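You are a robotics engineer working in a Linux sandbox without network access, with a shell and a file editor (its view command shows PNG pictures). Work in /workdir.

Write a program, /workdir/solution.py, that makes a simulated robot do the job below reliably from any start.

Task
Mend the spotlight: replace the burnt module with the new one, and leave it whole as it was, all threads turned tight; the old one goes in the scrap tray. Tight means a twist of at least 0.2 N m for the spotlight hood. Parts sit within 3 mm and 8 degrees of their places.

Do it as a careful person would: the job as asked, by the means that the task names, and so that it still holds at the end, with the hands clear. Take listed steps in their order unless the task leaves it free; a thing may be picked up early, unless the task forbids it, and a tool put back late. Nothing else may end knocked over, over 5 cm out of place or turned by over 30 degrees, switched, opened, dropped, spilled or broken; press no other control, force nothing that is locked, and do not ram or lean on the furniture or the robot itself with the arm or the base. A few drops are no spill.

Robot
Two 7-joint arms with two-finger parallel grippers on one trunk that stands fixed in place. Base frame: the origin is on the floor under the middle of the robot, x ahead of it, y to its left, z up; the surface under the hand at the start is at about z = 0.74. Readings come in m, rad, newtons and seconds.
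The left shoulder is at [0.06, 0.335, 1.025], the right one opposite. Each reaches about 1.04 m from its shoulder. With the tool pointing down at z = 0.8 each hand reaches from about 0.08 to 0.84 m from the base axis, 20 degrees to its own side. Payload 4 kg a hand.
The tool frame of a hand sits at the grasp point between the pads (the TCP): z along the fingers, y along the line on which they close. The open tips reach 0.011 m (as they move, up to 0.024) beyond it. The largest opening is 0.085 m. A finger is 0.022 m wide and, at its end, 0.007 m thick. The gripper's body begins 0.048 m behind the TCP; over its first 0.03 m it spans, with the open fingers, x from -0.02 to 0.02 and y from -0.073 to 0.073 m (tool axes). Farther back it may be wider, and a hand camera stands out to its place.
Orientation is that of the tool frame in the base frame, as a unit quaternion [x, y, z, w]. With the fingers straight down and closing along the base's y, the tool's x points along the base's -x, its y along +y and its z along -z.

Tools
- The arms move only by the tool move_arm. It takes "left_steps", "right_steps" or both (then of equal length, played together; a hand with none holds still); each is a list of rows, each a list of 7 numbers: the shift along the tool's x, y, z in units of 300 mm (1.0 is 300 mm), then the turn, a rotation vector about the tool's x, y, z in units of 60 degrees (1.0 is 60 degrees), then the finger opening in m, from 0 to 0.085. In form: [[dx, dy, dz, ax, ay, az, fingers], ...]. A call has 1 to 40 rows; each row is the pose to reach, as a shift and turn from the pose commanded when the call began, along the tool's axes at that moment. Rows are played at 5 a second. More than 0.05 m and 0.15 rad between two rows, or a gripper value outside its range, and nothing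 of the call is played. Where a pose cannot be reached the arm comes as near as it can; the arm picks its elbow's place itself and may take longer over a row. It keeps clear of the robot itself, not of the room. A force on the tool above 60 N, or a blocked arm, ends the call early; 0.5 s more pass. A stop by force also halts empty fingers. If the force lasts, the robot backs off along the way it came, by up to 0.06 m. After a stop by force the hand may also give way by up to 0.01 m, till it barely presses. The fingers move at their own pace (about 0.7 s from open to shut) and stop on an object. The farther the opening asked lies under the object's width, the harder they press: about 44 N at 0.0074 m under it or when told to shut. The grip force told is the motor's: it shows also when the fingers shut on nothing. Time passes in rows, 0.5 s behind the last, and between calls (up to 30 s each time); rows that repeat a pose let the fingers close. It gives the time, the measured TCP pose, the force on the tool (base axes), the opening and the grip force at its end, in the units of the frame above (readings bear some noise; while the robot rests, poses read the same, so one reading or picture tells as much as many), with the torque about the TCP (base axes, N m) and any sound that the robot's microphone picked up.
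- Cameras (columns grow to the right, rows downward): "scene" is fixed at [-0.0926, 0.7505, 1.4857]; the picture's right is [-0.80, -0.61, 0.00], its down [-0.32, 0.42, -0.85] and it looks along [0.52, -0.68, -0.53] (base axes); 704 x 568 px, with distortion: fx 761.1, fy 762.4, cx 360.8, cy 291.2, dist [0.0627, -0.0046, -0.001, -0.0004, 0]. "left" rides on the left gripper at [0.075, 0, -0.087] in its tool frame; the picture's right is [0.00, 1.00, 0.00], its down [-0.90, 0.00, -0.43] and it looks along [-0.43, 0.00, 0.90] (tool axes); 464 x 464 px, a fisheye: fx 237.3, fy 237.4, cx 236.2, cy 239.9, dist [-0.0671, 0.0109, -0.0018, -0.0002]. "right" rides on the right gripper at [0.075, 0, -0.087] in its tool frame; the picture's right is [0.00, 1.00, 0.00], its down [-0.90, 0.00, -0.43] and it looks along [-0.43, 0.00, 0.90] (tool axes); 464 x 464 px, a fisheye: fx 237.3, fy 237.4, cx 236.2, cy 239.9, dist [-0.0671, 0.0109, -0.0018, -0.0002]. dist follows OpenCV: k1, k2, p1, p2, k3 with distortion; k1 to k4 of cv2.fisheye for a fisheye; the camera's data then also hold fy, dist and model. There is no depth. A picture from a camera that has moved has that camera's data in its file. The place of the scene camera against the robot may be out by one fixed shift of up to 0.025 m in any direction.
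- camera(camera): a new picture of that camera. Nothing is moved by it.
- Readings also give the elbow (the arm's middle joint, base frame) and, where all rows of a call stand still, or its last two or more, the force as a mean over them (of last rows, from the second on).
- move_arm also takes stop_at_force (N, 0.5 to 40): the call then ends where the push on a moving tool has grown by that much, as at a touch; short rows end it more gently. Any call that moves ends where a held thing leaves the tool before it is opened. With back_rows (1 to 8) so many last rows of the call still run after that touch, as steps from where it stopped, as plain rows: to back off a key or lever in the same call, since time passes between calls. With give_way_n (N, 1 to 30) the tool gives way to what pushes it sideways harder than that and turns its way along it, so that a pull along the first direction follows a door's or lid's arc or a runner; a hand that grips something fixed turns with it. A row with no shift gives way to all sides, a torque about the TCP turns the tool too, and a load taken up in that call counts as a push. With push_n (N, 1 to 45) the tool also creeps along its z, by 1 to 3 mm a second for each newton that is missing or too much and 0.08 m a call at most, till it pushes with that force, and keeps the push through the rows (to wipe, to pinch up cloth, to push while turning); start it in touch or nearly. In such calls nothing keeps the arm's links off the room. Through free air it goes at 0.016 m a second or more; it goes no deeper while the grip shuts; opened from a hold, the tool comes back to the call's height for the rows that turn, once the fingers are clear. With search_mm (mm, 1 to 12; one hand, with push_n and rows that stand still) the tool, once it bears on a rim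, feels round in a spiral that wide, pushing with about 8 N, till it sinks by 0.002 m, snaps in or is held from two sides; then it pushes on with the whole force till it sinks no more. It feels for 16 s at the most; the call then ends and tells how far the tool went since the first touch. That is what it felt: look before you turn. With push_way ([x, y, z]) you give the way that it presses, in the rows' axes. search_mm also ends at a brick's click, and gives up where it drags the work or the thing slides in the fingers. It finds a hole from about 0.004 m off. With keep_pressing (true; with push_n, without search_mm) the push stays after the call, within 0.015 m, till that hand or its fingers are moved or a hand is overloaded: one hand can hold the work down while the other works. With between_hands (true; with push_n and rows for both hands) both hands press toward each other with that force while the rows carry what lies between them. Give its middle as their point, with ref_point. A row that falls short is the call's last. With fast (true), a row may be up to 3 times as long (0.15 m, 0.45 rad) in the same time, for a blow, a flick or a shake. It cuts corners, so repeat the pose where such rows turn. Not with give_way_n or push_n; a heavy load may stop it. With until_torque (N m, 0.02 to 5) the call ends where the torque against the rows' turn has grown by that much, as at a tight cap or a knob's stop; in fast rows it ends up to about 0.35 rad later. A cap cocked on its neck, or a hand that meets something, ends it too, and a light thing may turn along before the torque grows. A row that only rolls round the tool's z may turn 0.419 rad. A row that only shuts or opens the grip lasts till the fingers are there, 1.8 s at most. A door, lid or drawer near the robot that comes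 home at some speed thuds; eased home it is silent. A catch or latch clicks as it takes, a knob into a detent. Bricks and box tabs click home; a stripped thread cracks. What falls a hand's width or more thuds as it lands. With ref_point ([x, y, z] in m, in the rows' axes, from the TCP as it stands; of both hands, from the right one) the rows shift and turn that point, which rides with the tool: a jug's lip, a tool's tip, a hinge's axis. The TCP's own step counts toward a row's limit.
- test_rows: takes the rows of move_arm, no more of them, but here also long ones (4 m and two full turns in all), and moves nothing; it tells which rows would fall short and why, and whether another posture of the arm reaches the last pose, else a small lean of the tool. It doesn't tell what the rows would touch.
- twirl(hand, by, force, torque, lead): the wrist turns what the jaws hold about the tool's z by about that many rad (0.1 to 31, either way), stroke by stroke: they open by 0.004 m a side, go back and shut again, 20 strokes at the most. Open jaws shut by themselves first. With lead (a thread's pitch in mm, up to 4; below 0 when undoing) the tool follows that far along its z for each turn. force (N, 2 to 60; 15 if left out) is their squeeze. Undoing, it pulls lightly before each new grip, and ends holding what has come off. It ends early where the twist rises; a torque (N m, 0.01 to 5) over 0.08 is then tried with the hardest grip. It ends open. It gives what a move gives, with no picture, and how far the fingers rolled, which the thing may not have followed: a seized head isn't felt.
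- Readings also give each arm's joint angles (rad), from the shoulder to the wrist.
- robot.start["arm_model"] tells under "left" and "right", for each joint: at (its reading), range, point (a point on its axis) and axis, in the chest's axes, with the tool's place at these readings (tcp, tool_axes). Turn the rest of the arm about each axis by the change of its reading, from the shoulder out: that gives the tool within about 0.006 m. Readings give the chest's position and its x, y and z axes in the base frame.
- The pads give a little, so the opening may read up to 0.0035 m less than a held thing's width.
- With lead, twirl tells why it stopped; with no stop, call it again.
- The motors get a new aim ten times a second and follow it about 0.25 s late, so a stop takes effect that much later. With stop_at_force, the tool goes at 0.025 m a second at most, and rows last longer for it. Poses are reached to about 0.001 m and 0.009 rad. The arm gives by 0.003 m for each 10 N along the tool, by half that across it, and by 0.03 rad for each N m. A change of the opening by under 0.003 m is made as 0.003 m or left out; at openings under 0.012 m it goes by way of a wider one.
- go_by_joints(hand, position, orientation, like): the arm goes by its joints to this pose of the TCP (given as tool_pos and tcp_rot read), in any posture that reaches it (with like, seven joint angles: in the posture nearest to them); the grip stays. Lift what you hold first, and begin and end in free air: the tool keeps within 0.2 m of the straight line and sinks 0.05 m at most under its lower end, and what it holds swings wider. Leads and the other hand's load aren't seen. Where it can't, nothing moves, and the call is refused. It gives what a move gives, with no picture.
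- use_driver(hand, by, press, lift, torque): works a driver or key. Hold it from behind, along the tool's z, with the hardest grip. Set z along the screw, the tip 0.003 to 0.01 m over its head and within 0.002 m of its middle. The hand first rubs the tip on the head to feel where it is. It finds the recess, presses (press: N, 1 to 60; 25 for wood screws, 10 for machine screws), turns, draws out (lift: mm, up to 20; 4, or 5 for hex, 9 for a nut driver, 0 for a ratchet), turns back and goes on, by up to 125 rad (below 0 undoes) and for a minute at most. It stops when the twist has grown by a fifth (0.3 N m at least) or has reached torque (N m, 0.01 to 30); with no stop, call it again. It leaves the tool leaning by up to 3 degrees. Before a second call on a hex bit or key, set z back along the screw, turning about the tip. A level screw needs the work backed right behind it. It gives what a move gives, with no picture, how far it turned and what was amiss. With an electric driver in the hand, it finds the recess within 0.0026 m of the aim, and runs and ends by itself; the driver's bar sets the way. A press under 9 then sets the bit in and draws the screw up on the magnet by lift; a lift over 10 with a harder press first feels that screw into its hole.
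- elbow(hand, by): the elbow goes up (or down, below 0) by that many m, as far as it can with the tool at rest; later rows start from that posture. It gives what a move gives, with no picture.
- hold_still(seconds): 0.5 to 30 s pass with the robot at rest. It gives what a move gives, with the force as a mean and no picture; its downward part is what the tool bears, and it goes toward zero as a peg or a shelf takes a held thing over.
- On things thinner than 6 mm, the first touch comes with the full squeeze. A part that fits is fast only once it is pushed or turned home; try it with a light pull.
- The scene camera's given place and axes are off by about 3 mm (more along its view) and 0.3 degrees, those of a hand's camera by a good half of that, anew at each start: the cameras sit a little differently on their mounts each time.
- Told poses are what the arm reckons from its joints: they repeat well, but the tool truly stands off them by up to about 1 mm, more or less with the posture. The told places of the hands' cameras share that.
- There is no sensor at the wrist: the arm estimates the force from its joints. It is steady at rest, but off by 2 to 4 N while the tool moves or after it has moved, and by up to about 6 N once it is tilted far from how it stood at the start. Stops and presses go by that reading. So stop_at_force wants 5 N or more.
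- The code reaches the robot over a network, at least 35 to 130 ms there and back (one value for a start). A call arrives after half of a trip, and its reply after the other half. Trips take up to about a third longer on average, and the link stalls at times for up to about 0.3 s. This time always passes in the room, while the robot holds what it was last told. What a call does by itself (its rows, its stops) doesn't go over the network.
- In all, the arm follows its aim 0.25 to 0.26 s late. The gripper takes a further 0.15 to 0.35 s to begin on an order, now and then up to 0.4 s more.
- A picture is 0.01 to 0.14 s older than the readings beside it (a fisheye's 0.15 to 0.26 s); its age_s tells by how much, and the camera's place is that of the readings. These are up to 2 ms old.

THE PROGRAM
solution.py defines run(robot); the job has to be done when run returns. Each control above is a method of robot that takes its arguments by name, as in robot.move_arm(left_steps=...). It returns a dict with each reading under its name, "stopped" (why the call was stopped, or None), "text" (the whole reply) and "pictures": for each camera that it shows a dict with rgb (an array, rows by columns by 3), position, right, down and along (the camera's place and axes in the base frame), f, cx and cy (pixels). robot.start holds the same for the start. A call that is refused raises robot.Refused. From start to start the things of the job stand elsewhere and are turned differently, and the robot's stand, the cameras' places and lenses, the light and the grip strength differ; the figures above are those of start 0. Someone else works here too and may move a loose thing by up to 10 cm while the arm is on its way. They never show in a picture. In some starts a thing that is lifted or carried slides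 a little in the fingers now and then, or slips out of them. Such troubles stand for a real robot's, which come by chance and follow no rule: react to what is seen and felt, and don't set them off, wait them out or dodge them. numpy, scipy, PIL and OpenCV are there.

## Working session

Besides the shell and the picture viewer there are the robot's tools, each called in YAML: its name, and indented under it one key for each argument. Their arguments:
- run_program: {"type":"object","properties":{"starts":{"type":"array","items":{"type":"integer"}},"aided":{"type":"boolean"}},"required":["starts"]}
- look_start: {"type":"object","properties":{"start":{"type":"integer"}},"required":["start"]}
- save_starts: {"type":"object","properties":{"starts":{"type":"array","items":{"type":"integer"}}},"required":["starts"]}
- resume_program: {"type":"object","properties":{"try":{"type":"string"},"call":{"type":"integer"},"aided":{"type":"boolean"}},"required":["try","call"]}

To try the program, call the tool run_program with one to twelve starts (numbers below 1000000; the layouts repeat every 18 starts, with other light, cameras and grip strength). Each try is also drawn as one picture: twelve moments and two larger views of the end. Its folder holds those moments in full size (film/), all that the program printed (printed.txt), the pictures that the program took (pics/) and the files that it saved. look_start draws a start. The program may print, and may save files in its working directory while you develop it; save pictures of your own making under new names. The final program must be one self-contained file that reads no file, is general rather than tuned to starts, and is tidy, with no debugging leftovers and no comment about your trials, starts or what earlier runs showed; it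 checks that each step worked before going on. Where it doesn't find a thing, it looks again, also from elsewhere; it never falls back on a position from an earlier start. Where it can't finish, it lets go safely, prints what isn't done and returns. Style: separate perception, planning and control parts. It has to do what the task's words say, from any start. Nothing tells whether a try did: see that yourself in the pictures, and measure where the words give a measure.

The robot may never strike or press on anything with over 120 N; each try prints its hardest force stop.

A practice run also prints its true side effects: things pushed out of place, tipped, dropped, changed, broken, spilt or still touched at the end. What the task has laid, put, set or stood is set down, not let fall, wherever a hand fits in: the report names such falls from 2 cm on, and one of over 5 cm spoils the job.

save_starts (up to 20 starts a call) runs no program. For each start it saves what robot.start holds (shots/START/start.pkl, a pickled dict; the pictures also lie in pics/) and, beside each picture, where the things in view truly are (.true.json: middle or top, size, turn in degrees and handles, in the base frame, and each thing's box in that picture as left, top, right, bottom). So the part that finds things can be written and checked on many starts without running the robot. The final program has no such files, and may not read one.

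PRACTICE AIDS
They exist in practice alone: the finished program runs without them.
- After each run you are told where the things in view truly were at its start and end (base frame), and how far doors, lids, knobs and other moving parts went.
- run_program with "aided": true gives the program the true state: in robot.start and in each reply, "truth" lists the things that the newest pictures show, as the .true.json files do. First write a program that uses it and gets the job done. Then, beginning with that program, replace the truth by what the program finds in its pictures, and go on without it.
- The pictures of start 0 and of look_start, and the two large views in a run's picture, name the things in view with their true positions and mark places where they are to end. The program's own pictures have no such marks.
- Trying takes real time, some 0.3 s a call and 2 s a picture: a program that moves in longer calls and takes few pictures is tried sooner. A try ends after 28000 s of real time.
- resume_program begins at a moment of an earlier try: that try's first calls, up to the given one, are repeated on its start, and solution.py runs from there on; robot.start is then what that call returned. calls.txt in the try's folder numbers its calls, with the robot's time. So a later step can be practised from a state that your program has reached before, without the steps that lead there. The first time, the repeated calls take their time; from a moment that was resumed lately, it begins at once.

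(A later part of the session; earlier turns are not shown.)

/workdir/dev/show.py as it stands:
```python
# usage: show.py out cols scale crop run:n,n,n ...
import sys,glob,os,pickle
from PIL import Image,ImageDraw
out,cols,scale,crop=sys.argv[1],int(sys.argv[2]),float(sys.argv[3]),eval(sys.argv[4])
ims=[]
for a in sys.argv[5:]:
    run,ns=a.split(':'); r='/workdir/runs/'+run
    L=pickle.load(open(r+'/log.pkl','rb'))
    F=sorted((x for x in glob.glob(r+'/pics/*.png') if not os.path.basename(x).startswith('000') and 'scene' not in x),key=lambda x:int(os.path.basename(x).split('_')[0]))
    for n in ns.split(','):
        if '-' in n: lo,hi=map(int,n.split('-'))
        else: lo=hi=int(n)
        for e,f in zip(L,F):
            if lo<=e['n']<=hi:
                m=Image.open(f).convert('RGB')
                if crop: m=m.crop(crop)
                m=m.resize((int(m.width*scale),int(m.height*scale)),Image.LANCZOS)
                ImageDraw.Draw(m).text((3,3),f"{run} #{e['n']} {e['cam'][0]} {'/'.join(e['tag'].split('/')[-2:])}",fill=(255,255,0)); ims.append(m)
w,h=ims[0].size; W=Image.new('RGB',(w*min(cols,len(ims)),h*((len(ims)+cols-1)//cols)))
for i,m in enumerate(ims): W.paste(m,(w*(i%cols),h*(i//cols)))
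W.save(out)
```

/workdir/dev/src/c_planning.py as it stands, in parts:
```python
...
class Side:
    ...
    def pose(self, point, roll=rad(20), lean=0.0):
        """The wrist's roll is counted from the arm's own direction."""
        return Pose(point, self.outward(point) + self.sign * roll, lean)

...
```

run_program:
  starts: [115,63,120,121,122,123]
  aided: true

```text
start 115: the program ran to its end; ended at 3606 s after 1626 calls; force stops 0; side effects: none; picture: runs/039_start115/film.png
truly, at the start (base frame, m): spotlight body middle [0.544, -0.004, 0.777], turned -126.0 degrees; module middle [0.562, -0.161, 0.747], turned 108.0 degrees; spotlight lens middle [0.517, 0.015, 0.844], turned -126.0 degrees; spotlight hood middle [0.517, 0.015, 0.827], turned -126.0 degrees; scrap tray top [0.553, 0.267, 0.744], turned -54.0 degrees; scrap tray middle [0.553, 0.267, 0.756], turned -54.0 degrees; leaflet middle [0.831, -0.05, 0.873], turned -87.0 degrees
truly, at the end (base frame, m): spotlight body middle [0.544, -0.015, 0.777], turned -131.0 degrees; spotlight lens middle [0.52, 0.007, 0.844], turned 91.0 degrees; spotlight hood middle [0.518, 0.007, 0.827], turned 174.0 degrees; burnt module middle [0.324, 0.12, 0.751], turned 116.0 degrees; scrap tray top [0.325, 0.122, 0.744], turned 168.0 degrees; scrap tray middle [0.325, 0.122, 0.756], turned 168.0 degrees; red lamp middle [0.466, -0.82, 0.792], turned -90.0 degrees
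Interrupted: the new module slipped in the fingers.
Interrupted: the hood slipped in the fingers.
Interrupted: the hood slipped in the fingers.
Interrupted: test drop.
Interrupted: the hood slipped in the fingers.
Interrupted: the hood slipped in the fingers.
Interrupted: test drop.
Interrupted: test drop.
Interrupted: the hood has rolled away.
Interrupted: the hood slipped in the fingers.
Interrupted: test drop.
The spotlight is mended, and the burnt module is in the scrap tray.

start 63: the program ran to its end; ended at 3254 s after 1489 calls; force stops 0; side effects: none; picture: runs/039_start63/film.png
truly, at the start (base frame, m): spotlight body middle [0.682, -0.108, 0.777], turned -101.0 degrees; module middle [0.569, -0.371, 0.747], turned -38.0 degrees; spotlight lens middle [0.649, -0.102, 0.844], turned -101.0 degrees; spotlight hood middle [0.649, -0.102, 0.827], turned -101.0 degrees; scrap tray top [0.587, 0.169, 0.744], turned -85.0 degrees; scrap tray middle [0.587, 0.169, 0.756], turned -85.0 degrees
truly, at the end (base frame, m): spotlight body middle [0.676, -0.108, 0.777], turned -100.0 degrees; spotlight lens middle [0.643, -0.102, 0.844], turned 138.0 degrees; spotlight hood middle [0.643, -0.102, 0.827], turned -135.0 degrees; burnt module middle [0.583, 0.165, 0.751], turned -39.0 degrees; scrap tray top [0.587, 0.169, 0.744], turned -85.0 degrees; scrap tray middle [0.587, 0.169, 0.756], turned -85.0 degrees
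Interrupted: test drop.
Interrupted: the hood slipped in the fingers.
Interrupted: the reflector slipped in the fingers.
Interrupted: the fingers did not close on the reflector.
Interrupted: test drop.
Interrupted: test drop.
Interrupted: test drop.
Interrupted: test drop.
Interrupted: the hood slipped in the fingers.
Interrupted: not found: reflector, lens.
Interrupted: the burnt module slipped in the fingers.
The spotlight is mended, and the burnt module is in the scrap tray.

start 120: the program ran to its end; ended at 1337 s after 619 calls; force stops 0; side effects: none; picture: runs/039_start120/film.png
truly, at the start (base frame, m): spotlight body middle [0.669, -0.139, 0.777], turned -118.0 degrees; module middle [0.477, -0.265, 0.747], turned -60.0 degrees; spotlight lens middle [0.639, -0.124, 0.844], turned -118.0 degrees; spotlight hood middle [0.639, -0.124, 0.827], turned -118.0 degrees; scrap tray top [0.807, 0.187, 0.744], turned -105.0 degrees
truly, at the end (base frame, m): spotlight body middle [0.658, -0.096, 0.777], turned -38.0 degrees; module middle [0.637, -0.121, 0.815], turned -38.0 degrees; reflector middle [0.631, -0.078, 0.763], turned -175.0 degrees; spotlight lens middle [0.334, -0.251, 0.746], turned -93.0 degrees; spotlight hood middle [0.448, -0.219, 0.767], turned -132.0 degrees; burnt module middle [0.501, -0.068, 0.747], turned -16.0 degrees; scrap tray top [0.807, 0.187, 0.744], turned -105.0 degrees
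Interrupted: test drop.
Interrupted: not found: reflector, lens.
Interrupted: not found: reflector.
Interrupted: not found: reflector.
Interrupted: not found: reflector.
CRASH Traceback (most recent call last):
  File "solution.py", line 1896, in run
    try: _run(robot)
         ~~~~^^^^^^^
  File "solution.py", line 1804, in run
    job.attempt()
    ~~~~~~~~~~~^^
  File "solution.py", line 1928, in attempt
    if Camp.fails>4: raise RuntimeError('stuck')
                     ^^^^^^^^^^^^^^^^^^^^^^^^^^^
RuntimeError: stuck

start 121: the program ran to its end; ended at 1054 s after 507 calls; force stops 0; side effects: none; picture: runs/039_start121/film.png
truly, at the start (base frame, m): spotlight body middle [0.512, -0.009, 0.777], turned -102.0 degrees; module middle [0.615, -0.251, 0.747], turned 7.0 degrees; spotlight lens middle [0.479, -0.001, 0.844], turned -102.0 degrees; spotlight hood middle [0.479, -0.001, 0.827], turned -102.0 degrees; scrap tray top [0.5, 0.163, 0.744], turned -98.0 degrees; scrap tray middle [0.5, 0.163, 0.756], turned -98.0 degrees; leaflet middle [0.803, -0.086, 0.873], turned -80.0 degrees
truly, at the end (base frame, m): spotlight body middle [0.498, -0.03, 0.777], turned -142.0 degrees; module middle [0.476, -0.004, 0.815], turned 38.0 degrees; reflector middle [0.52, 0.026, 0.764], turned 130.0 degrees; spotlight lens middle [0.552, 0.046, 0.764], turned -1.0 degrees; spotlight hood middle [0.552, 0.048, 0.768], turned -51.0 degrees; scrap tray top [0.5, 0.163, 0.744], turned -98.0 degrees; scrap tray middle [0.5, 0.163, 0.756], turned -98.0 degrees
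Interrupted: test drop.
Interrupted: the hood has fallen where no hand can take it.
Interrupted: the hood has fallen where no hand can take it.
Interrupted: the hood has fallen where no hand can take it.
Interrupted: the hood has fallen where no hand can take it.
CRASH Traceback (most recent call last):
  File "solution.py", line 1896, in run
    try: _run(robot)
         ~~~~^^^^^^^
  File "solution.py", line 1804, in run
    job.attempt()
    ~~~~~~~~~~~^^
  File "solution.py", line 1928, in attempt
    if Camp.fails>4: raise RuntimeError('stuck')
                     ^^^^^^^^^^^^^^^^^^^^^^^^^^^
RuntimeError: stuck

start 122: the program ran to its end; ended at 735 s after 349 calls; force stops 0; side effects: none; picture: runs/039_start122/film.png
truly, at the start (base frame, m): spotlight body middle [0.526, -0.075, 0.777], turned -157.0 degrees; module middle [0.721, -0.149, 0.747], turned 31.0 degrees; spotlight lens middle [0.513, -0.044, 0.844], turned -157.0 degrees; spotlight hood middle [0.513, -0.044, 0.827], turned -157.0 degrees; scrap tray top [0.639, 0.159, 0.744], turned -91.0 degrees; scrap tray middle [0.639, 0.159, 0.756], turned -91.0 degrees
truly, at the end (base frame, m): spotlight body middle [0.526, -0.075, 0.777], turned -157.0 degrees; module middle [0.512, -0.044, 0.815], turned 23.0 degrees; reflector middle [0.513, -0.044, 0.83], turned -175.0 degrees; spotlight lens middle [0.513, -0.044, 0.844], turned -177.0 degrees; spotlight hood middle [0.66, 0.157, 0.772], turned -119.0 degrees; burnt module middle [0.426, 0.108, 0.747], turned -129.0 degrees; scrap tray top [0.647, 0.161, 0.744], turned -91.0 degrees
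Interrupted: test drop.
Interrupted: the hood has fallen where no hand can take it.
Interrupted: the hood has fallen where no hand can take it.
Interrupted: the hood has fallen where no hand can take it.
Interrupted: the hood has fallen where no hand can take it.
CRASH Traceback (most recent call last):
  File "solution.py", line 1896, in run
    try: _run(robot)
         ~~~~^^^^^^^
  File "solution.py", line 1804, in run
    job.attempt()
    ~~~~~~~~~~~^^
  File "solution.py", line 1928, in attempt
    if Camp.fails>4: raise RuntimeError('stuck')
                     ^^^^^^^^^^^^^^^^^^^^^^^^^^^
RuntimeError: stuck

start 123: the program ran to its end; ended at 2333 s after 1080 calls; force stops 0; side effects: none; picture: runs/039_start123/film.png
truly, at the start (base frame, m): spotlight body middle [0.647, -0.011, 0.777], turned -48.0 degrees; module middle [0.57, -0.181, 0.747], turned 85.0 degrees; spotlight lens middle [0.622, -0.034, 0.844], turned -48.0 degrees; spotlight hood middle [0.622, -0.034, 0.827], turned -48.0 degrees; scrap tray top [0.616, 0.321, 0.744], turned -84.0 degrees; scrap tray middle [0.616, 0.321, 0.756], turned -84.0 degrees; leaflet middle [0.88, 0.05, 0.873], turned -85.0 degrees
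truly, at the end (base frame, m): spotlight body middle [0.641, -0.006, 0.777], turned -45.0 degrees; spotlight lens middle [0.618, -0.028, 0.844], turned -36.0 degrees; spotlight hood middle [0.617, -0.03, 0.827], turned -55.0 degrees; burnt module middle [0.615, 0.317, 0.751], turned -26.0 degrees; scrap tray top [0.616, 0.321, 0.744], turned -84.0 degrees; scrap tray middle [0.616, 0.321, 0.756], turned -84.0 degrees; yellow lamp middle [0.44, -0.82, 0.792], turned -90.0 degrees; red lamp middle [0.516, -0.82, 0.792], turned -90.0 degrees
Interrupted: the hood slipped in the fingers.
Interrupted: test drop.
Interrupted: the hood slipped in the fingers.
Interrupted: test drop.
Interrupted: test drop.
Interrupted: the hood slipped in the fingers.
Interrupted: the hood slipped in the fingers.
Interrupted: test drop.
Interrupted: the hood slipped in the fingers.
Interrupted: the hood slipped in the fingers.
The spotlight is mended, and the burnt module is in the scrap tray.
```

```bash
cd /workdir && cat > dev/sum.sh <<'E'
#!/bin/bash
for s in "$@"; do echo "=== $s"; grep "DROP\|RESCUE\|STOP\|examine\|TROUBLE" runs/$s/dev.txt | grep -v "examine burnt\|on the row's line" | awk '/TROUBLE/{if(p)next;p=1;print;next}{p=0;print}' | sed 's/  */ /g; s/; the commanded pose.*//; s/-> examine/ex/; s/stopped in row/row/' | cut -d' ' -f2- | cut -c1-150; done
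E
chmod +x dev/sum.sh; dev/sum.sh 039_start115 039_start123
```

```text
=== 039_start115
296 #139 STOP row 4 (left hand): the held thing left the tool
296 #140 TROUBLE in carry the new module slipped in the fingers
368 #177 ex lens and reflector [0.5595 0.109 0.7675] tilt 0 true [0.56, 0.11, 0.751] 0
383 #183 ex new module [ 0.556 -0.1385 0.7485] tilt 0 true [0.557, -0.138, 0.747] 0
406 #195 ex hood [0.454 0.095 0.769] tilt 0 true [0.455, 0.095, 0.767] 0
600 #293 STOP row 6 (left hand): the held thing left the tool
601 #294 TROUBLE in put_in the hood slipped in the fingers
672 #331 ex hood [0.4445 0.062 0.771 ] tilt 92 true [0.445, 0.063, 0.769] 90
683 #337 RESCUE right [0.441 0.065 0.783] y-35 l20 roll 81 ENDS last 20 room 0.026
739 #358 ex hood [ 0.4396 -0.2064 0.7705] tilt 88 true [0.44, -0.206, 0.769] 90
739 #358 RESCUE right [ 0.44 -0.206 0.782] y-172 l0 roll 190 wall last -65 room 0.072
771 #366 STOP row 8 (right hand): the held thing left the tool
773 #367 TROUBLE in carry the hood slipped in the fingers
834 #400 ex hood [ 0.6685 -0.3115 0.7675] tilt 89 true [0.669, -0.311, 0.769] 90
854 #409 RESCUE right [ 0.668 -0.312 0.78 ] y-138 l0 roll 140 wall last -65 room 0.035
915 #431 ex hood [ 0.4398 -0.22 0.769 ] tilt 0 true [0.441, -0.22, 0.767] 0
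#476 DROP hood d 0.042 foot [0.537 0.0494 0.8701] moving
#478 TROUBLE in put_in test drop
#514 ex hood [0.6255 0.1925 0.7695] tilt 180 true None None
#520 RESCUE left [0.628 0.188 0.782] y120 l25 roll 135 wall last -65 room 0.032
#537 ex hood [0.3694 0.1731 0.7705] tilt 91 true [0.369, 0.174, 0.769] 90
#537 RESCUE left [0.369 0.173 0.782] y75 l0 roll 103 wall last -65 room 0.093
#542 STOP row 6 (left hand): the held thing left the tool
#543 TROUBLE in carry the hood slipped in the fingers
#576 ex hood [0.3675 0.1775 0.77 ] tilt 91 true [0.368, 0.178, 0.769] 90
#582 RESCUE right [0.367 0.178 0.782] y-106 l0 roll 165 wall last -65 room 0.093
#603 ex hood [ 0.4401 -0.2129 0.7695] tilt 180 true [0.441, -0.213, 0.767] 180
#603 RESCUE right [ 0.439 -0.207 0.782] y-80 l25 roll 99 wall last -65 room 0.054
#625 ex hood [ 0.4362 -0.1905 0.77 ] tilt 93 true [0.437, -0.19, 0.769] 90
#625 RESCUE right [ 0.436 -0.19 0.782] y-81 l0 roll 102 wall last -65 room 0.081
#647 ex hood [ 0.4429 -0.209 0.769 ] tilt 0 true [0.444, -0.209, 0.767] 0
#659 STOP row 5 (left hand): the held thing left the tool
#660 TROUBLE in carry the hood slipped in the fingers
#699 ex hood [ 0.459 -0.225 0.7685] tilt 0 true [0.46, -0.225, 0.767] 0
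#743 DROP hood d 0.009 foot [0.5194 0.0197 0.8691] still
#745 TROUBLE in put_in test drop
#781 ex hood [0.683 0.2755 0.7715] tilt 95 true [0.684, 0.277, 0.769] 90
#787 RESCUE left [0.683 0.276 0.784] y239 l0 roll 245 wall last -65 room 0.031
#805 ex hood [0.3787 0.1813 0.769 ] tilt 0 true [0.379, 0.182, 0.767] 0
#835 DROP hood d 0.008 foot [0.5175 0.0204 0.8698] still
#837 TROUBLE in put_in test drop
#873 ex hood [0.5205 0.301 0.7745] tilt 86 true [0.521, 0.301, 0.772] 90
#879 RESCUE left [0.52 0.301 0.787] y214 l0 roll 219 wall last -65 room 0.006
#899 ex hood [0.3608 0.1357 0.7804] tilt 77 true [0.36, 0.133, 0.776] 96
#899 RESCUE left [0.361 0.136 0.792] y77 l0 roll 111 wall last -65 room 0.072
#919 ex [0.3754 0.1726 0.8026] None ['hood']
#919 TROUBLE in stand_up the hood has rolled away
#951 ex hood [0.381 0.2415 0.7705] tilt 91 true [0.381, 0.242, 0.769] 90
#957 RESCUE left [0.381 0.242 0.783] y266 l0 roll 283 wall last -65 room 0.058
#976 ex hood [0.4709 0.2181 0.7705] tilt 180 true [0.471, 0.22, 0.767] 180
#976 RESCUE left [0.469 0.213 0.782] y70 l25 roll 87 wall last -65 room 0.043
#984 STOP row 19 (left hand): the held thing left the tool
#985 TROUBLE in carry the hood slipped in the fingers
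#1018 ex hood [0.465 0.231 0.7705] tilt 92 true [0.465, 0.232, 0.769] 90
#1018 ex [ 0.96 -0.483 0.74 ] None ['burn']
#1024 RESCUE left [0.465 0.231 0.783] y263 l0 roll 277 wall last -65 room 0.072
#1043 ex hood [0.4645 0.2134 0.769 ] tilt 180 true [0.465, 0.216, 0.767] 180
#1043 RESCUE left [0.463 0.208 0.781] y70 l25 roll 87 wall last -65 room 0.039
#1061 ex hood [0.4648 0.2022 0.77 ] tilt 88 true [0.465, 0.202, 0.769] 90
#1061 RESCUE left [0.465 0.202 0.782] y84 l0 roll 102 wall last -65 room 0.043
#1079 ex hood [0.469 0.2224 0.7685] tilt 0 true [0.469, 0.223, 0.767] 0
#1125 DROP hood d 0.014 foot [0.5249 0.0217 0.8703] still
#1127 TROUBLE in put_in test drop
#1163 ex hood [0.772 0.5465 0.772 ] tilt 93 true [0.774, 0.547, 0.769] 90
#1169 RESCUE left [0.77 0.542 0.784] y66 l20 roll 50 ENDS last 20 room 0.162
#1188 ex hood [0.4541 0.2368 0.7705] tilt 92 true [0.455, 0.237, 0.769] 90
#1188 RESCUE left [0.454 0.237 0.782] y174 l0 roll 188 wall last -65 room 0.046
#1205 ex hood [0.4517 0.2356 0.771 ] tilt 180 true None None
#1205 RESCUE left [0.451 0.23 0.783] y80 l25 roll 95 wall last -65 room 0.043
#1223 ex hood [0.4516 0.2124 0.77 ] tilt 89 true [0.452, 0.213, 0.769] 90
#1223 RESCUE left [0.452 0.212 0.782] y85 l0 roll 102 wall last -65 room 0.043
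#1241 ex hood [0.4632 0.2322 0.769 ] tilt 0 true [0.464, 0.233, 0.767] 0
#1276 STOP row 6 (left hand): the torque grew by the amount asked
#1326 STOP row 12 (left hand): the torque grew by the amount asked
#1384 STOP row 9 (left hand): the torque grew by the amount asked
#1578 STOP row 21 (left hand): the torque grew by the amount asked
=== 039_start123
181 #79 STOP row 5 (right hand): the held thing left the tool
182 #80 TROUBLE in carry the hood slipped in the fingers
255 #117 ex new module [ 0.57 -0.181 0.7485] tilt 0 true [0.57, -0.181, 0.747] 0
536 #260 DROP hood d 0.053 foot [ 0.6342 -0.0809 0.8705] still
538 #262 TROUBLE in put_in test drop
609 #297 ex hood [ 0.687 -0.286 0.77 ] tilt 180 true [0.686, -0.285, 0.767] 180
621 #303 RESCUE right [ 0.682 -0.283 0.782] y-30 l25 roll 35 wall last -65 room 0.126
668 #320 ex hood [ 0.4321 -0.1918 0.77 ] tilt 91 true [0.432, -0.192, 0.769] 90
668 #320 RESCUE right [ 0.432 -0.192 0.782] y-82 l0 roll 103 wall last -65 room 0.135
697 #328 STOP row 19 (right hand): the held thing left the tool
698 #329 TROUBLE in carry the hood slipped in the fingers
775 #368 ex hood [ 0.4415 -0.2115 0.7685] tilt 0 true [0.441, -0.212, 0.767] 0
835 #396 DROP hood d 0.023 foot [ 0.6175 -0.0521 0.8694] still
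838 #398 TROUBLE in put_in test drop
911 #433 ex hood [ 0.413 -0.3245 0.77 ] tilt 86 true [0.413, -0.324, 0.769] 90
923 #439 RESCUE right [ 0.413 -0.324 0.782] y-62 l0 roll 64 ENDS last 0 room 0.182
962 #456 ex hood [ 0.4384 -0.2011 0.7705] tilt 92 true [0.438, -0.201, 0.769] 90
962 #456 RESCUE right [ 0.438 -0.201 0.782] y11 l0 roll 8 wall last -65 room 0.132
#474 ex hood [ 0.4418 -0.2085 0.77 ] tilt 180 true [0.441, -0.21, 0.767] 180
#474 RESCUE right [ 0.441 -0.203 0.782] y-80 l25 roll 99 wall last -65 room 0.093
#492 ex hood [ 0.4248 -0.1929 0.7695] tilt 91 true [0.424, -0.193, 0.768] 90
#492 RESCUE right [ 0.425 -0.193 0.782] y-82 l0 roll 103 wall last -65 room 0.138
#510 ex hood [ 0.4396 -0.2055 0.7685] tilt 0 true [0.439, -0.206, 0.767] 0
#539 DROP hood d 0.108 foot [ 0.5952 -0.1356 0.8096] moving
#541 TROUBLE in put_in test drop
#582 ex hood [ 0.476 -0.094 0.7695] tilt 180 true [0.476, -0.093, 0.767] 180
#582 RESCUE right [ 0.471 -0.091 0.782] y-30 l25 roll 61 wall last -65 room 0.029
#587 STOP row 9 (right hand): the held thing left the tool
#588 TROUBLE in carry the hood slipped in the fingers
#627 ex hood [ 0.431 -0.177 0.7695] tilt 180 true [0.432, -0.176, 0.767] 180
#627 RESCUE right [ 0.429 -0.172 0.782] y-70 l25 roll 94 wall last -65 room 0.094
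#632 STOP row 5 (right hand): the held thing left the tool
#633 TROUBLE in carry the hood slipped in the fingers
#672 ex hood [ 0.4425 -0.1885 0.77 ] tilt 180 true [0.442, -0.187, 0.767] 180
#672 RESCUE right [ 0.441 -0.183 0.782] y-70 l25 roll 92 wall last -65 room 0.093
#689 ex hood [ 0.4363 -0.1898 0.7705] tilt 89 true [0.436, -0.19, 0.769] 90
#689 RESCUE right [ 0.436 -0.19 0.782] y-82 l0 roll 103 wall last -65 room 0.133
#707 ex hood [ 0.4464 -0.21 0.769 ] tilt 0 true [0.446, -0.211, 0.767] 0
#736 DROP hood d 0.024 foot [ 0.6152 -0.0554 0.8696] still
#738 TROUBLE in put_in test drop
#773 ex hood [ 0.878 -0.275 0.771] tilt 87 true [0.879, -0.274, 0.769] 90
#779 RESCUE right [ 0.87 -0.277 0.783] y14 l35 roll -10 ENDS last 35 room 0.067
#784 STOP row 30 (right hand): the held thing left the tool
#785 TROUBLE in carry the hood slipped in the fingers
#818 ex hood [ 0.513 -0.0485 0.7705] tilt 90 true [0.513, -0.049, 0.769] 90
#824 RESCUE right [ 0.511 -0.045 0.783] y-57 l20 roll 90 ENDS last 20 room 0.025
#841 ex hood [ 0.4406 -0.209 0.7705] tilt 93 true [0.441, -0.209, 0.769] 90
#841 RESCUE right [ 0.441 -0.209 0.782] y-170 l0 roll 188 wall last -65 room 0.134
#858 ex hood [ 0.4396 -0.2146 0.769 ] tilt 0 true [0.439, -0.215, 0.767] 0
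#887 STOP row 16 (right hand): the held thing left the tool
#888 TROUBLE in put_in the hood slipped in the fingers
#931 ex hood [ 0.5955 -0.1465 0.769 ] tilt 0 true [0.596, -0.146, 0.767] 0
#996 STOP row 21 (right hand): the torque grew by the amount asked
```

View /workdir/runs/039_start115/film.png

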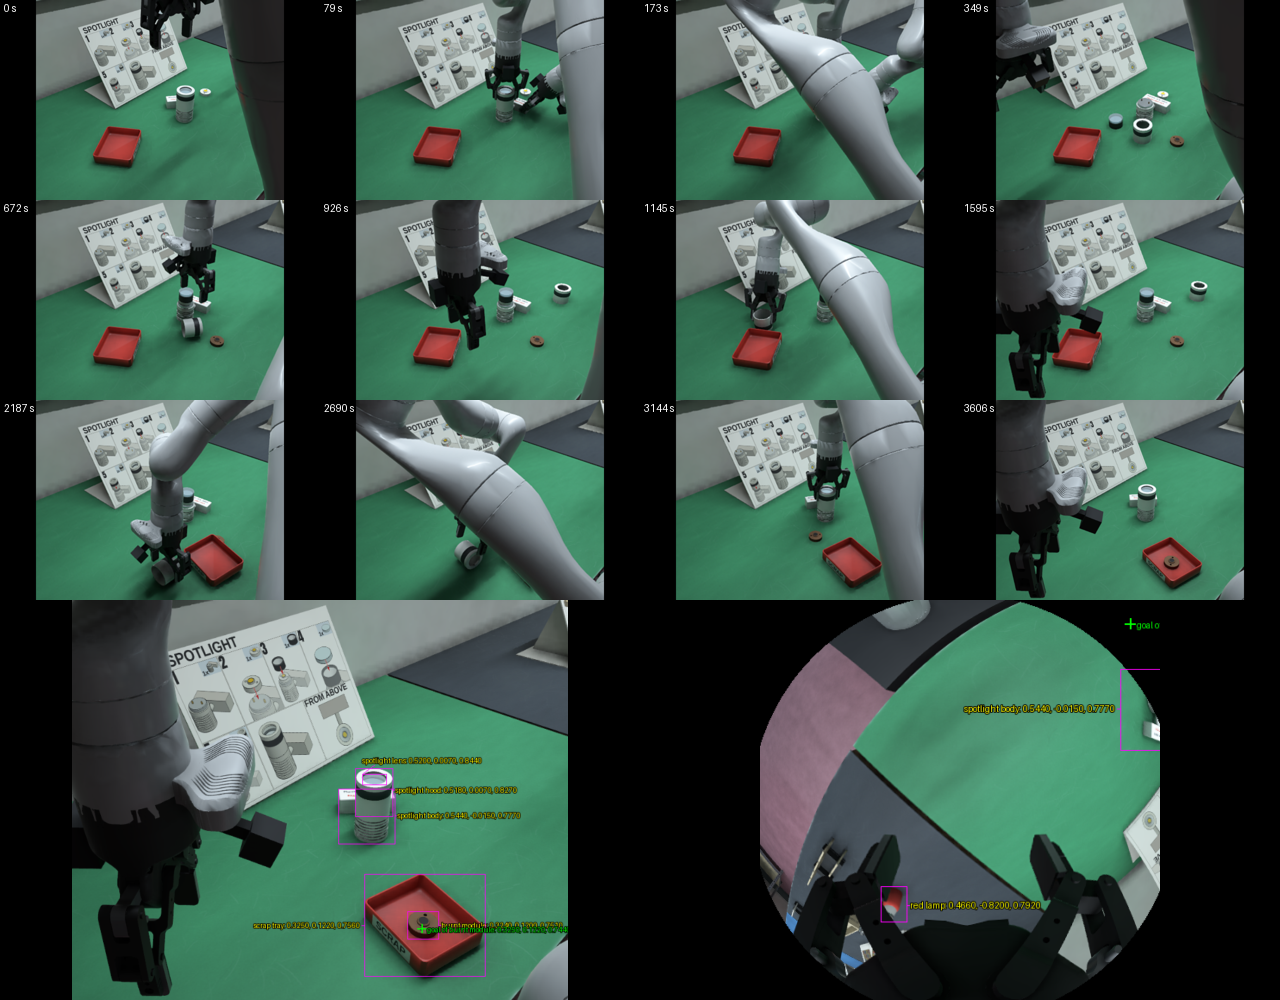

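```bash
cd /workdir && grep -n "screw_on\|tighten\|take_out\|inspect\|seat\|look_at_part hood" runs/039_start115/dev.txt | tail -32 | sed 's/  */ /g' | cut -c1-330; dev/sum.sh 039_start63 039_start120 039_start121 039_start122 | grep -v "None \[" | uniq -f2 | awk '{k=$3 $4 $5 $(NF-3) $(NF-2); if(!(k in s)||/DROP|RESCUE|===/){print}; s[k]=1}'
```

```text
274:2273 #995 -> inspect lens and reflector True dz 0.2 err [-0.5 -0.4 0.2] off axis [-0.1 -1.8] axis [0.5146 0.0124] hd -81.0 -81.0
304:2531 #1104 -> inspect lens and reflector True dz 0.2 err [-0.4 -0.4 0.2] off axis [-0.1 -1.7] axis [0.5147 0.0123] hd -81.0 -81.0
306:2551 #1115 -> inspect lens and reflector True dz 0.0 err [-0.7 0.1 0. ] off axis [ 0. -1.8] axis [0.5143 0.0119] hd -80.5 -81.0
315:2606 #1140 -> inspect lens and reflector True dz -0.4 err [-0.3 -0.3 -0.4] off axis [1.1 0.6] axis [0.5146 0.0121] hd -80.8 -81.0
342:2862 #1250 -> inspect lens and reflector True dz 0.0 err [-0.4 -0.4 0. ] off axis [0.9 0.5] axis [0.5147 0.0121] hd -80.8 -81.0
344:2883 #1261 -> inspect lens and reflector True dz 0.0 err [-0.7 -0.1 0. ] off axis [1.1 0.4] axis [0.5142 0.0125] hd -80.5 -80.0
350:2906 #1271 seat [0.5147 0.0127 0.856 ] 0.806
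351:2906 #1272 -> look_at_part hood foot [0.515 0.0127 0.87 ] err [ 0. -0.3 0. ] in hand [ 0.3 -0.2 40.5] tilt 0
352:2912 #1275 -> look_at_part hood foot [0.5144 0.0122 0.8057] err [-0.6 -0.8 -0.3] in hand [ 0.3 -0.2 40.7] tilt 0
353:2912 #1275 screw_on
355:2916 #1278 tighten
356:2950 #1313 -> tighten False -0.04(149) -0.04(150) -0.04(149) -0.02(149) -0.03(150) 0.02(148) 0.05(147) 0.07(145) 0.01(143) 0.06(142) 0.12(140) 0.11(138) 0.01(137) -0.03(135) -0.05(133) -0.03(131) 0.04(130) -0.02(128) 0.01(126) -0.07(125) -0.06(122) -0.26(120) -0.27(119) -0.27(118) -0.29(116) -0.11(114) -0.11(111) -0.16(111) 
358:2995 #1328 tighten
359:3029 #1363 -> tighten False -0.07(93) -0.08(93) -0.13(93) -0.04(93) -0.05(94) 0.00(92) 0.07(90) 0.04(88) -0.01(87) -0.05(85) -0.10(83) -0.02(81) -0.01(80) -0.12(78) -0.16(76) -0.17(74) -0.04(73) 0.02(71) 0.02(70) 0.04(68) -0.05(66) 0.03(64) -0.02(61) -0.08(61) -0.06(59) -0.06(57) -0.15(56) -0.09(54) -0.04(52) 0.09(50) 0.00(4
361:3097 #1386 tighten
362:3109 #1397 -> tighten True -0.01(176) -0.02(176) 0.07(176) -0.02(176) -0.02(176) 0.53(176) 0.56(176) 0.45(176) 0.46(176) 0.65(176) 0.78(176)
363:3120 #1405 -> inspect hood True dz 0.0 err [-0.2 -0.6 0. ] off axis [0. 0.] axis [0.5138 0.0114] hd -81.5 -81.0
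368:3165 #1425 -> inspect hood True dz -0.2 err [-0.5 -0. -0.2] off axis [0. 0.] axis [0.5145 0.011 ] hd -31.2 -31.0
379:3216 #1451 -> inspect hood True dz 0.2 err [-0.3 -0.1 0.2] off axis [0. 0.] axis [0.5147 0.0109] hd -31.2 -31.0
381:3240 #1463 -> inspect hood True dz 0.2 err [-0.2 -0.9 0.2] off axis [0. 0.] axis [0.5148 0.0111] hd -81.2 -81.0
383:3260 #1474 -> inspect hood True dz 0.2 err [-0.7 0.1 0.2] off axis [0. 0.] axis [0.5143 0.0111] hd -81.0 -81.0
384:3260 #1474 take_out hood
388:3375 #1521 -> look_at_part hood foot [0.4994 0.1098 0.7395] err [-0.6 -0.2 -0.5] in hand [-0.1 -0.2 40.8] tilt 0
389:3387 #1529 -> inspect lens and reflector True dz 0.2 err [-0.3 0. 0.2] off axis [ 1.6 -0.5] axis [0.5141 0.0105] hd -81.2 -81.0
395:3407 #1539 seat [0.5149 0.0103 0.856 ] 0.806
396:3407 #1540 -> look_at_part hood foot [0.5147 0.0112 0.8697] err [-0.3 -0.8 -0.3] in hand [ 0.7 -0.1 40.6] tilt 0
397:3415 #1545 -> look_at_part hood foot [0.5142 0.0101 0.8056] err [-0.8 -0.9 -0.4] in hand [ 0.7 -0.1 40.6] tilt 0
398:3415 #1545 screw_on
400:3527 #1580 tighten
401:3542 #1595 -> tighten True -0.13(309) -0.08(309) -0.13(309) -0.12(309) -0.22(309) 0.12(309) 0.19(307) 0.25(306) 0.50(305) 0.59(305) 0.39(305) 0.32(305) 0.47(305) 0.59(306) 0.74(305)
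402:3552 #1603 -> inspect hood True dz 0.0 err [-0.3 -0.3 0. ] off axis [0. 0.] axis [0.5137 0.0107] hd -81.5 -82.0
407:3598 #1624 -> inspect hood True dz 0.4 err [-0.1 -0.1 0.4] off axis [0. 0.] axis [0.5179 0.0069] hd -41.2 -41.0awk: cmd. line:1: (FILENAME=- FNR=1) fatal: attempt to access field -1
```

```bash
cd /workdir && grep -h "> press_and" runs/03[6-9]*/dev.txt | sed 's/  */ /g' | cut -d' ' -f5- | cut -c1-170; dev/sum.sh 039_start63 039_start120 039_start121 039_start122 | grep -v "None \[" | awk '/===/{n=0} {n++; if(n<(index(last,"63")?60:12))print} /===/{last=$0}'
```

```text
press_and_turn_on 0.32 -0.02(121) -0.05(121) -0.16(122) -0.24(129) 0.32(121) 0.30(122) 0.40(122) [0.652 0.0282 0.8252] [-0.8 1.7 24.8]
press_and_turn_on 0.47 0.00(358) -0.01(358) -0.03(359) -0.07(359) 0.48(358) 0.46(358) 0.47(358) [0.653 0.0292 0.8264] [-0.2 1. 25.4]
press_and_turn_on 0.45 0.22(112) 0.20(112) 0.04(112) -0.09(112) 0.45(112) 0.50(112) 0.37(112) [0.7072 0.1025 0.827 ] [ 1.1 -4.1 24.8]
press_and_turn_on 0.61 0.05(120) 0.13(120) 0.09(120) -0.09(125) 0.55(119) 0.61(119) 0.65(119) [0.5182 0.0127 0.827 ] [-2.1 -0.8 23.8]
press_and_turn_on 0.29 -0.10(11) -0.04(11) -0.06(11) -0.11(15) 0.18(12) 0.31(11) 0.29(11) [0.698 0.1044 0.8262] [-0.9 -0.8 24.7]
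press_and_turn_on 0.75 0.26(358) 0.20(358) 0.30(359) 0.07(4) 0.60(359) 0.75(359) 0.76(359) [0.7002 0.1035 0.8248] [-0.2 -0.7 25.3]
0.12 0.09(176) 0.09(176) 0.07(176) -0.08(183) 0.31(176) 0.12(176) -0.10(176) [0.516 0.0099 0.8291] [-2.2 1. 25.2]
0.5 -0.08(306) -0.03(306) 0.02(306) 0.01(308) 0.46(305) 0.50(306) 0.60(305) [0.5181 0.0067 0.8328] [-0.2 -1.4 24. ]
=== 039_start63
378 #180 DROP hood d 0.026 foot [ 0.6632 -0.1222 0.8689] moving
380 #182 TROUBLE in put_in test drop
495 #236 ex hood [ 0.5838 -0.0963 0.771 ] tilt 88 true [0.583, -0.097, 0.768] 90
534 #254 RESCUE right [ 0.584 -0.096 0.783] y-183 l0 roll 207 wall last -65 room 0.030
582 #271 ex hood [ 0.3799 -0.2374 0.771 ] tilt 180 true [0.381, -0.238, 0.767] 180
582 #271 RESCUE right [ 0.381 -0.232 0.783] y-100 l25 roll 118 wall last -65 room 0.048
629 #289 ex hood [ 0.3758 -0.2204 0.7705] tilt 89 true [0.376, -0.22, 0.768] 90
629 #289 RESCUE right [ 0.376 -0.22 0.782] y-83 l0 roll 103 wall last -65 room 0.036
657 #298 STOP row 6 (right hand): the held thing left the tool
658 #299 TROUBLE in tip the hood slipped in the fingers
722 #332 ex lens [ 0.389 -0.3755 0.7485] tilt 180 true [0.389, -0.376, 0.746] 180
749 #344 ex reflector [ 0.53 -0.0765 0.7525] tilt 180 true [0.53, -0.077, 0.751] 180
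761 #350 ex hood [ 0.394 -0.251 0.7695] tilt 0 true [0.394, -0.252, 0.767] 0
761 #350 RESCUE right [ 0.397 -0.374 0.766] y-170 l25 roll 163 wall last -65 room 0.026
811 #367 ex lens [ 0.4888 -0.2879 0.765 ] tilt 92 true [0.488, -0.289, 0.763] 93
811 #367 RESCUE right [ 0.489 -0.288 0.777] y-100 l0 roll 106 wall last -65 room 0.009
861 #385 ex lens [ 0.4989 -0.3011 0.7505] tilt 0 true [0.499, -0.302, 0.746] 0
861 #385 RESCUE right [ 0.524 -0.074 0.766] y-20 l25 roll 49 wall last -65 room 0.047
885 #390 STOP row 5 (right hand): the held thing left the tool
886 #391 TROUBLE in carry the reflector slipped in the fingers
949 #424 ex lens [ 0.499 -0.3015 0.751 ] tilt 0 true [0.499, -0.302, 0.746] 0
976 #436 ex reflector [ 0.5295 -0.0775 0.753 ] tilt 180 true [0.53, -0.078, 0.751] 180
986 #442 ex hood [ 0.394 -0.251 0.77 ] tilt 0 true [0.394, -0.252, 0.767] 0
986 #442 RESCUE right [ 0.524 -0.075 0.766] y-20 l25 roll 49 wall last -65 room 0.045
#445 TROUBLE in tip the fingers did not close on the reflector
#478 ex lens [ 0.499 -0.3015 0.751 ] tilt 0 true [0.499, -0.302, 0.746] 0
#490 ex reflector [0.5485 0.0155 0.753 ] tilt 180 true [0.549, 0.015, 0.751] 180
#496 ex hood [ 0.394 -0.251 0.77 ] tilt 0 true [0.394, -0.252, 0.767] 0
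#496 RESCUE left [0.543 0.013 0.766] y20 l25 roll 54 wall last -65 room 0.029
#517 ex reflector [0.4193 0.1838 0.763 ] tilt 87 true [0.42, 0.183, 0.764] 90
#517 RESCUE left [0.419 0.184 0.775] y79 l0 roll 102 wall last -65 room 0.047
#539 ex reflector [0.4114 0.1939 0.7525] tilt 0 true [0.412, 0.193, 0.751] 0
#628 DROP hood d 0.034 foot [ 0.6205 -0.1174 0.8703] still
#630 TROUBLE in put_in test drop
#671 ex hood [ 0.4205 -0.27 0.77 ] tilt 0 true [0.421, -0.27, 0.767] 0
#699 DROP hood d 0.026 foot [ 0.6388 -0.125 0.8706] still
#701 TROUBLE in put_in test drop
#742 ex hood [ 0.397 -0.319 0.7705] tilt 180 true [0.398, -0.32, 0.767] 180
#742 RESCUE right [ 0.399 -0.314 0.782] y-110 l25 roll 114 wall last -65 room 0.055
#759 ex hood [ 0.3774 -0.2207 0.771 ] tilt 91 true [0.378, -0.221, 0.769] 90
#759 RESCUE right [ 0.377 -0.221 0.783] y-83 l0 roll 103 wall last -65 room 0.036
#777 ex hood [ 0.3856 -0.2374 0.77 ] tilt 0 true [0.386, -0.238, 0.767] 0
#806 DROP hood d 0.042 foot [ 0.6109 -0.119 0.8702] still
#808 TROUBLE in put_in test drop
#843 ex hood [ 0.512 -0.313 0.7715] tilt 90 true [0.512, -0.313, 0.769] 90
#849 RESCUE right [ 0.512 -0.313 0.784] y-176 l0 roll 178 wall last -65 room 0.070
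#866 ex hood [ 0.3933 -0.2621 0.77 ] tilt 0 true [0.394, -0.263, 0.767] 0
#895 DROP hood d 0.013 foot [ 0.6378 -0.1082 0.8696] still
#897 TROUBLE in put_in test drop
#938 ex hood [ 0.583 -0.1005 0.7705] tilt 98 true [0.585, -0.101, 0.768] 90
#974 RESCUE right [ 0.583 -0.1 0.783] y-176 l0 roll 200 wall last -65 room 0.022
#991 ex hood [ 0.3964 -0.2668 0.7715] tilt 180 true [0.395, -0.267, 0.767] 180
#991 RESCUE right [ 0.397 -0.261 0.784] y-100 l25 roll 112 wall last -65 room 0.055
#996 STOP row 6 (right hand): the held thing left the tool
#997 TROUBLE in carry the hood slipped in the fingers
#1030 ex hood [ 0.391 -0.271 0.7715] tilt 180 true [0.391, -0.27, 0.767] 180
#1078 RESCUE right [ 0.392 -0.265 0.784] y-100 l25 roll 112 wall last -65 room 0.056
#1096 ex hood [ 0.3935 -0.2491 0.7705] tilt 91 true [0.394, -0.249, 0.768] 90
=== 039_start120
379 #181 DROP hood d 0.010 foot [ 0.6415 -0.1308 0.8702] still
381 #183 TROUBLE in put_in test drop
453 #218 ex hood [ 0.7485 -0.0265 0.77 ] tilt 180 true [0.75, -0.025, 0.767] 180
579 #277 RESCUE right [ 0.743 -0.027 0.782] y10 l25 roll 14 wall last -65 room 0.011
632 #295 ex hood [ 0.4378 -0.1894 0.7705] tilt 90 true [0.438, -0.19, 0.768] 90
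632 #295 RESCUE right [ 0.438 -0.189 0.782] y-82 l0 roll 103 wall last -65 room 0.083
678 #313 ex hood [ 0.4475 -0.2185 0.7695] tilt 0 true [0.448, -0.219, 0.767] 0
693 #316 TROUBLE in find_loose_parts not found: reflector, lens
747 #345 ex lens [ 0.5245 -0.262 0.748 ] tilt 180 true [0.525, -0.262, 0.746] 180
775 #357 ex hood [ 0.4485 -0.2185 0.7695] tilt 0 true [0.448, -0.219, 0.767] 0
=== 039_start121
459 #206 DROP hood d 0.016 foot [0.493 0.0008 0.8689] still
461 #208 TROUBLE in put_in test drop
535 #244 ex hood [0.55 0.047 0.772] tilt 98 true [0.552, 0.048, 0.768] 90
564 #256 ex reflector [0.52 0.0275 0.763 ] tilt 87 true [0.52, 0.026, 0.764] 90
613 #286 TROUBLE in tip the hood has fallen where no hand can take it
678 #317 ex hood [0.5505 0.0465 0.7725] tilt 98 true [0.552, 0.048, 0.768] 90
706 #329 ex reflector [0.52 0.027 0.7635] tilt 92 true [0.52, 0.026, 0.764] 90
758 #359 TROUBLE in tip the hood has fallen where no hand can take it
822 #390 ex hood [0.5525 0.048 0.7705] tilt 87 true [0.552, 0.048, 0.768] 90
851 #402 ex reflector [0.52 0.027 0.7625] tilt 87 true [0.52, 0.026, 0.764] 90
=== 039_start122
413 #192 DROP hood d 0.011 foot [ 0.5166 -0.0315 0.8708] still
415 #194 TROUBLE in put_in test drop
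491 #230 ex hood [0.6605 0.157 0.775 ] tilt 91 true [0.66, 0.157, 0.772] 90
504 #236 TROUBLE in tip the hood has fallen where no hand can take it
566 #267 ex hood [0.6605 0.157 0.7745] tilt 92 true [0.66, 0.157, 0.772] 90
578 #273 TROUBLE in tip the hood has fallen where no hand can take it
640 #304 ex hood [0.6605 0.157 0.775 ] tilt 91 true [0.66, 0.157, 0.772] 90
652 #310 TROUBLE in tip the hood has fallen where no hand can take it
715 #341 ex hood [0.6605 0.157 0.775 ] tilt 92 true [0.66, 0.157, 0.772] 90
727 #347 TROUBLE in tip the hood has fallen where no hand can take it
```

```bash
cd /workdir && cp -r runs/039_start120 runs/039_start121 runs/039_start122 dev/keep/; dev/sum.sh 039_start120 | tail -14; python3 dev/show.py /tmp/a.png 4 1.5 "(105,60,365,320)" 039_start120:560-575 039_start121:238-256 039_start122:224-230
```

```text
#516 ex [ 0.61 -0.158 0.74 ] None ['refl']
#522 ex [ 0.6546 -0.1639 0.74 ] None ['refl']
#528 ex [ 0.682 -0.1282 0.74 ] None ['refl']
#530 TROUBLE in find_loose_parts not found: reflector
#559 ex lens [ 0.333 -0.2505 0.75 ] tilt 0 true [0.334, -0.251, 0.746] 0
#571 ex hood [ 0.448 -0.2185 0.7695] tilt 0 true [0.448, -0.219, 0.767] 0
#577 ex [ 0.636 -0.075 0.74 ] None ['refl']
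#585 ex [0.888 0.222 0.74 ] None ['refl']
#591 ex [0.87 0.144 0.74 ] None ['refl']
#599 ex [ 0.5929 -0.1163 0.74 ] None ['refl']
#605 ex [ 0.61 -0.158 0.74 ] None ['refl']
#611 ex [ 0.6546 -0.164 0.74 ] None ['refl']
#617 ex [ 0.6821 -0.1284 0.74 ] None ['refl']
#619 TROUBLE in find_loose_parts not found: reflector
```

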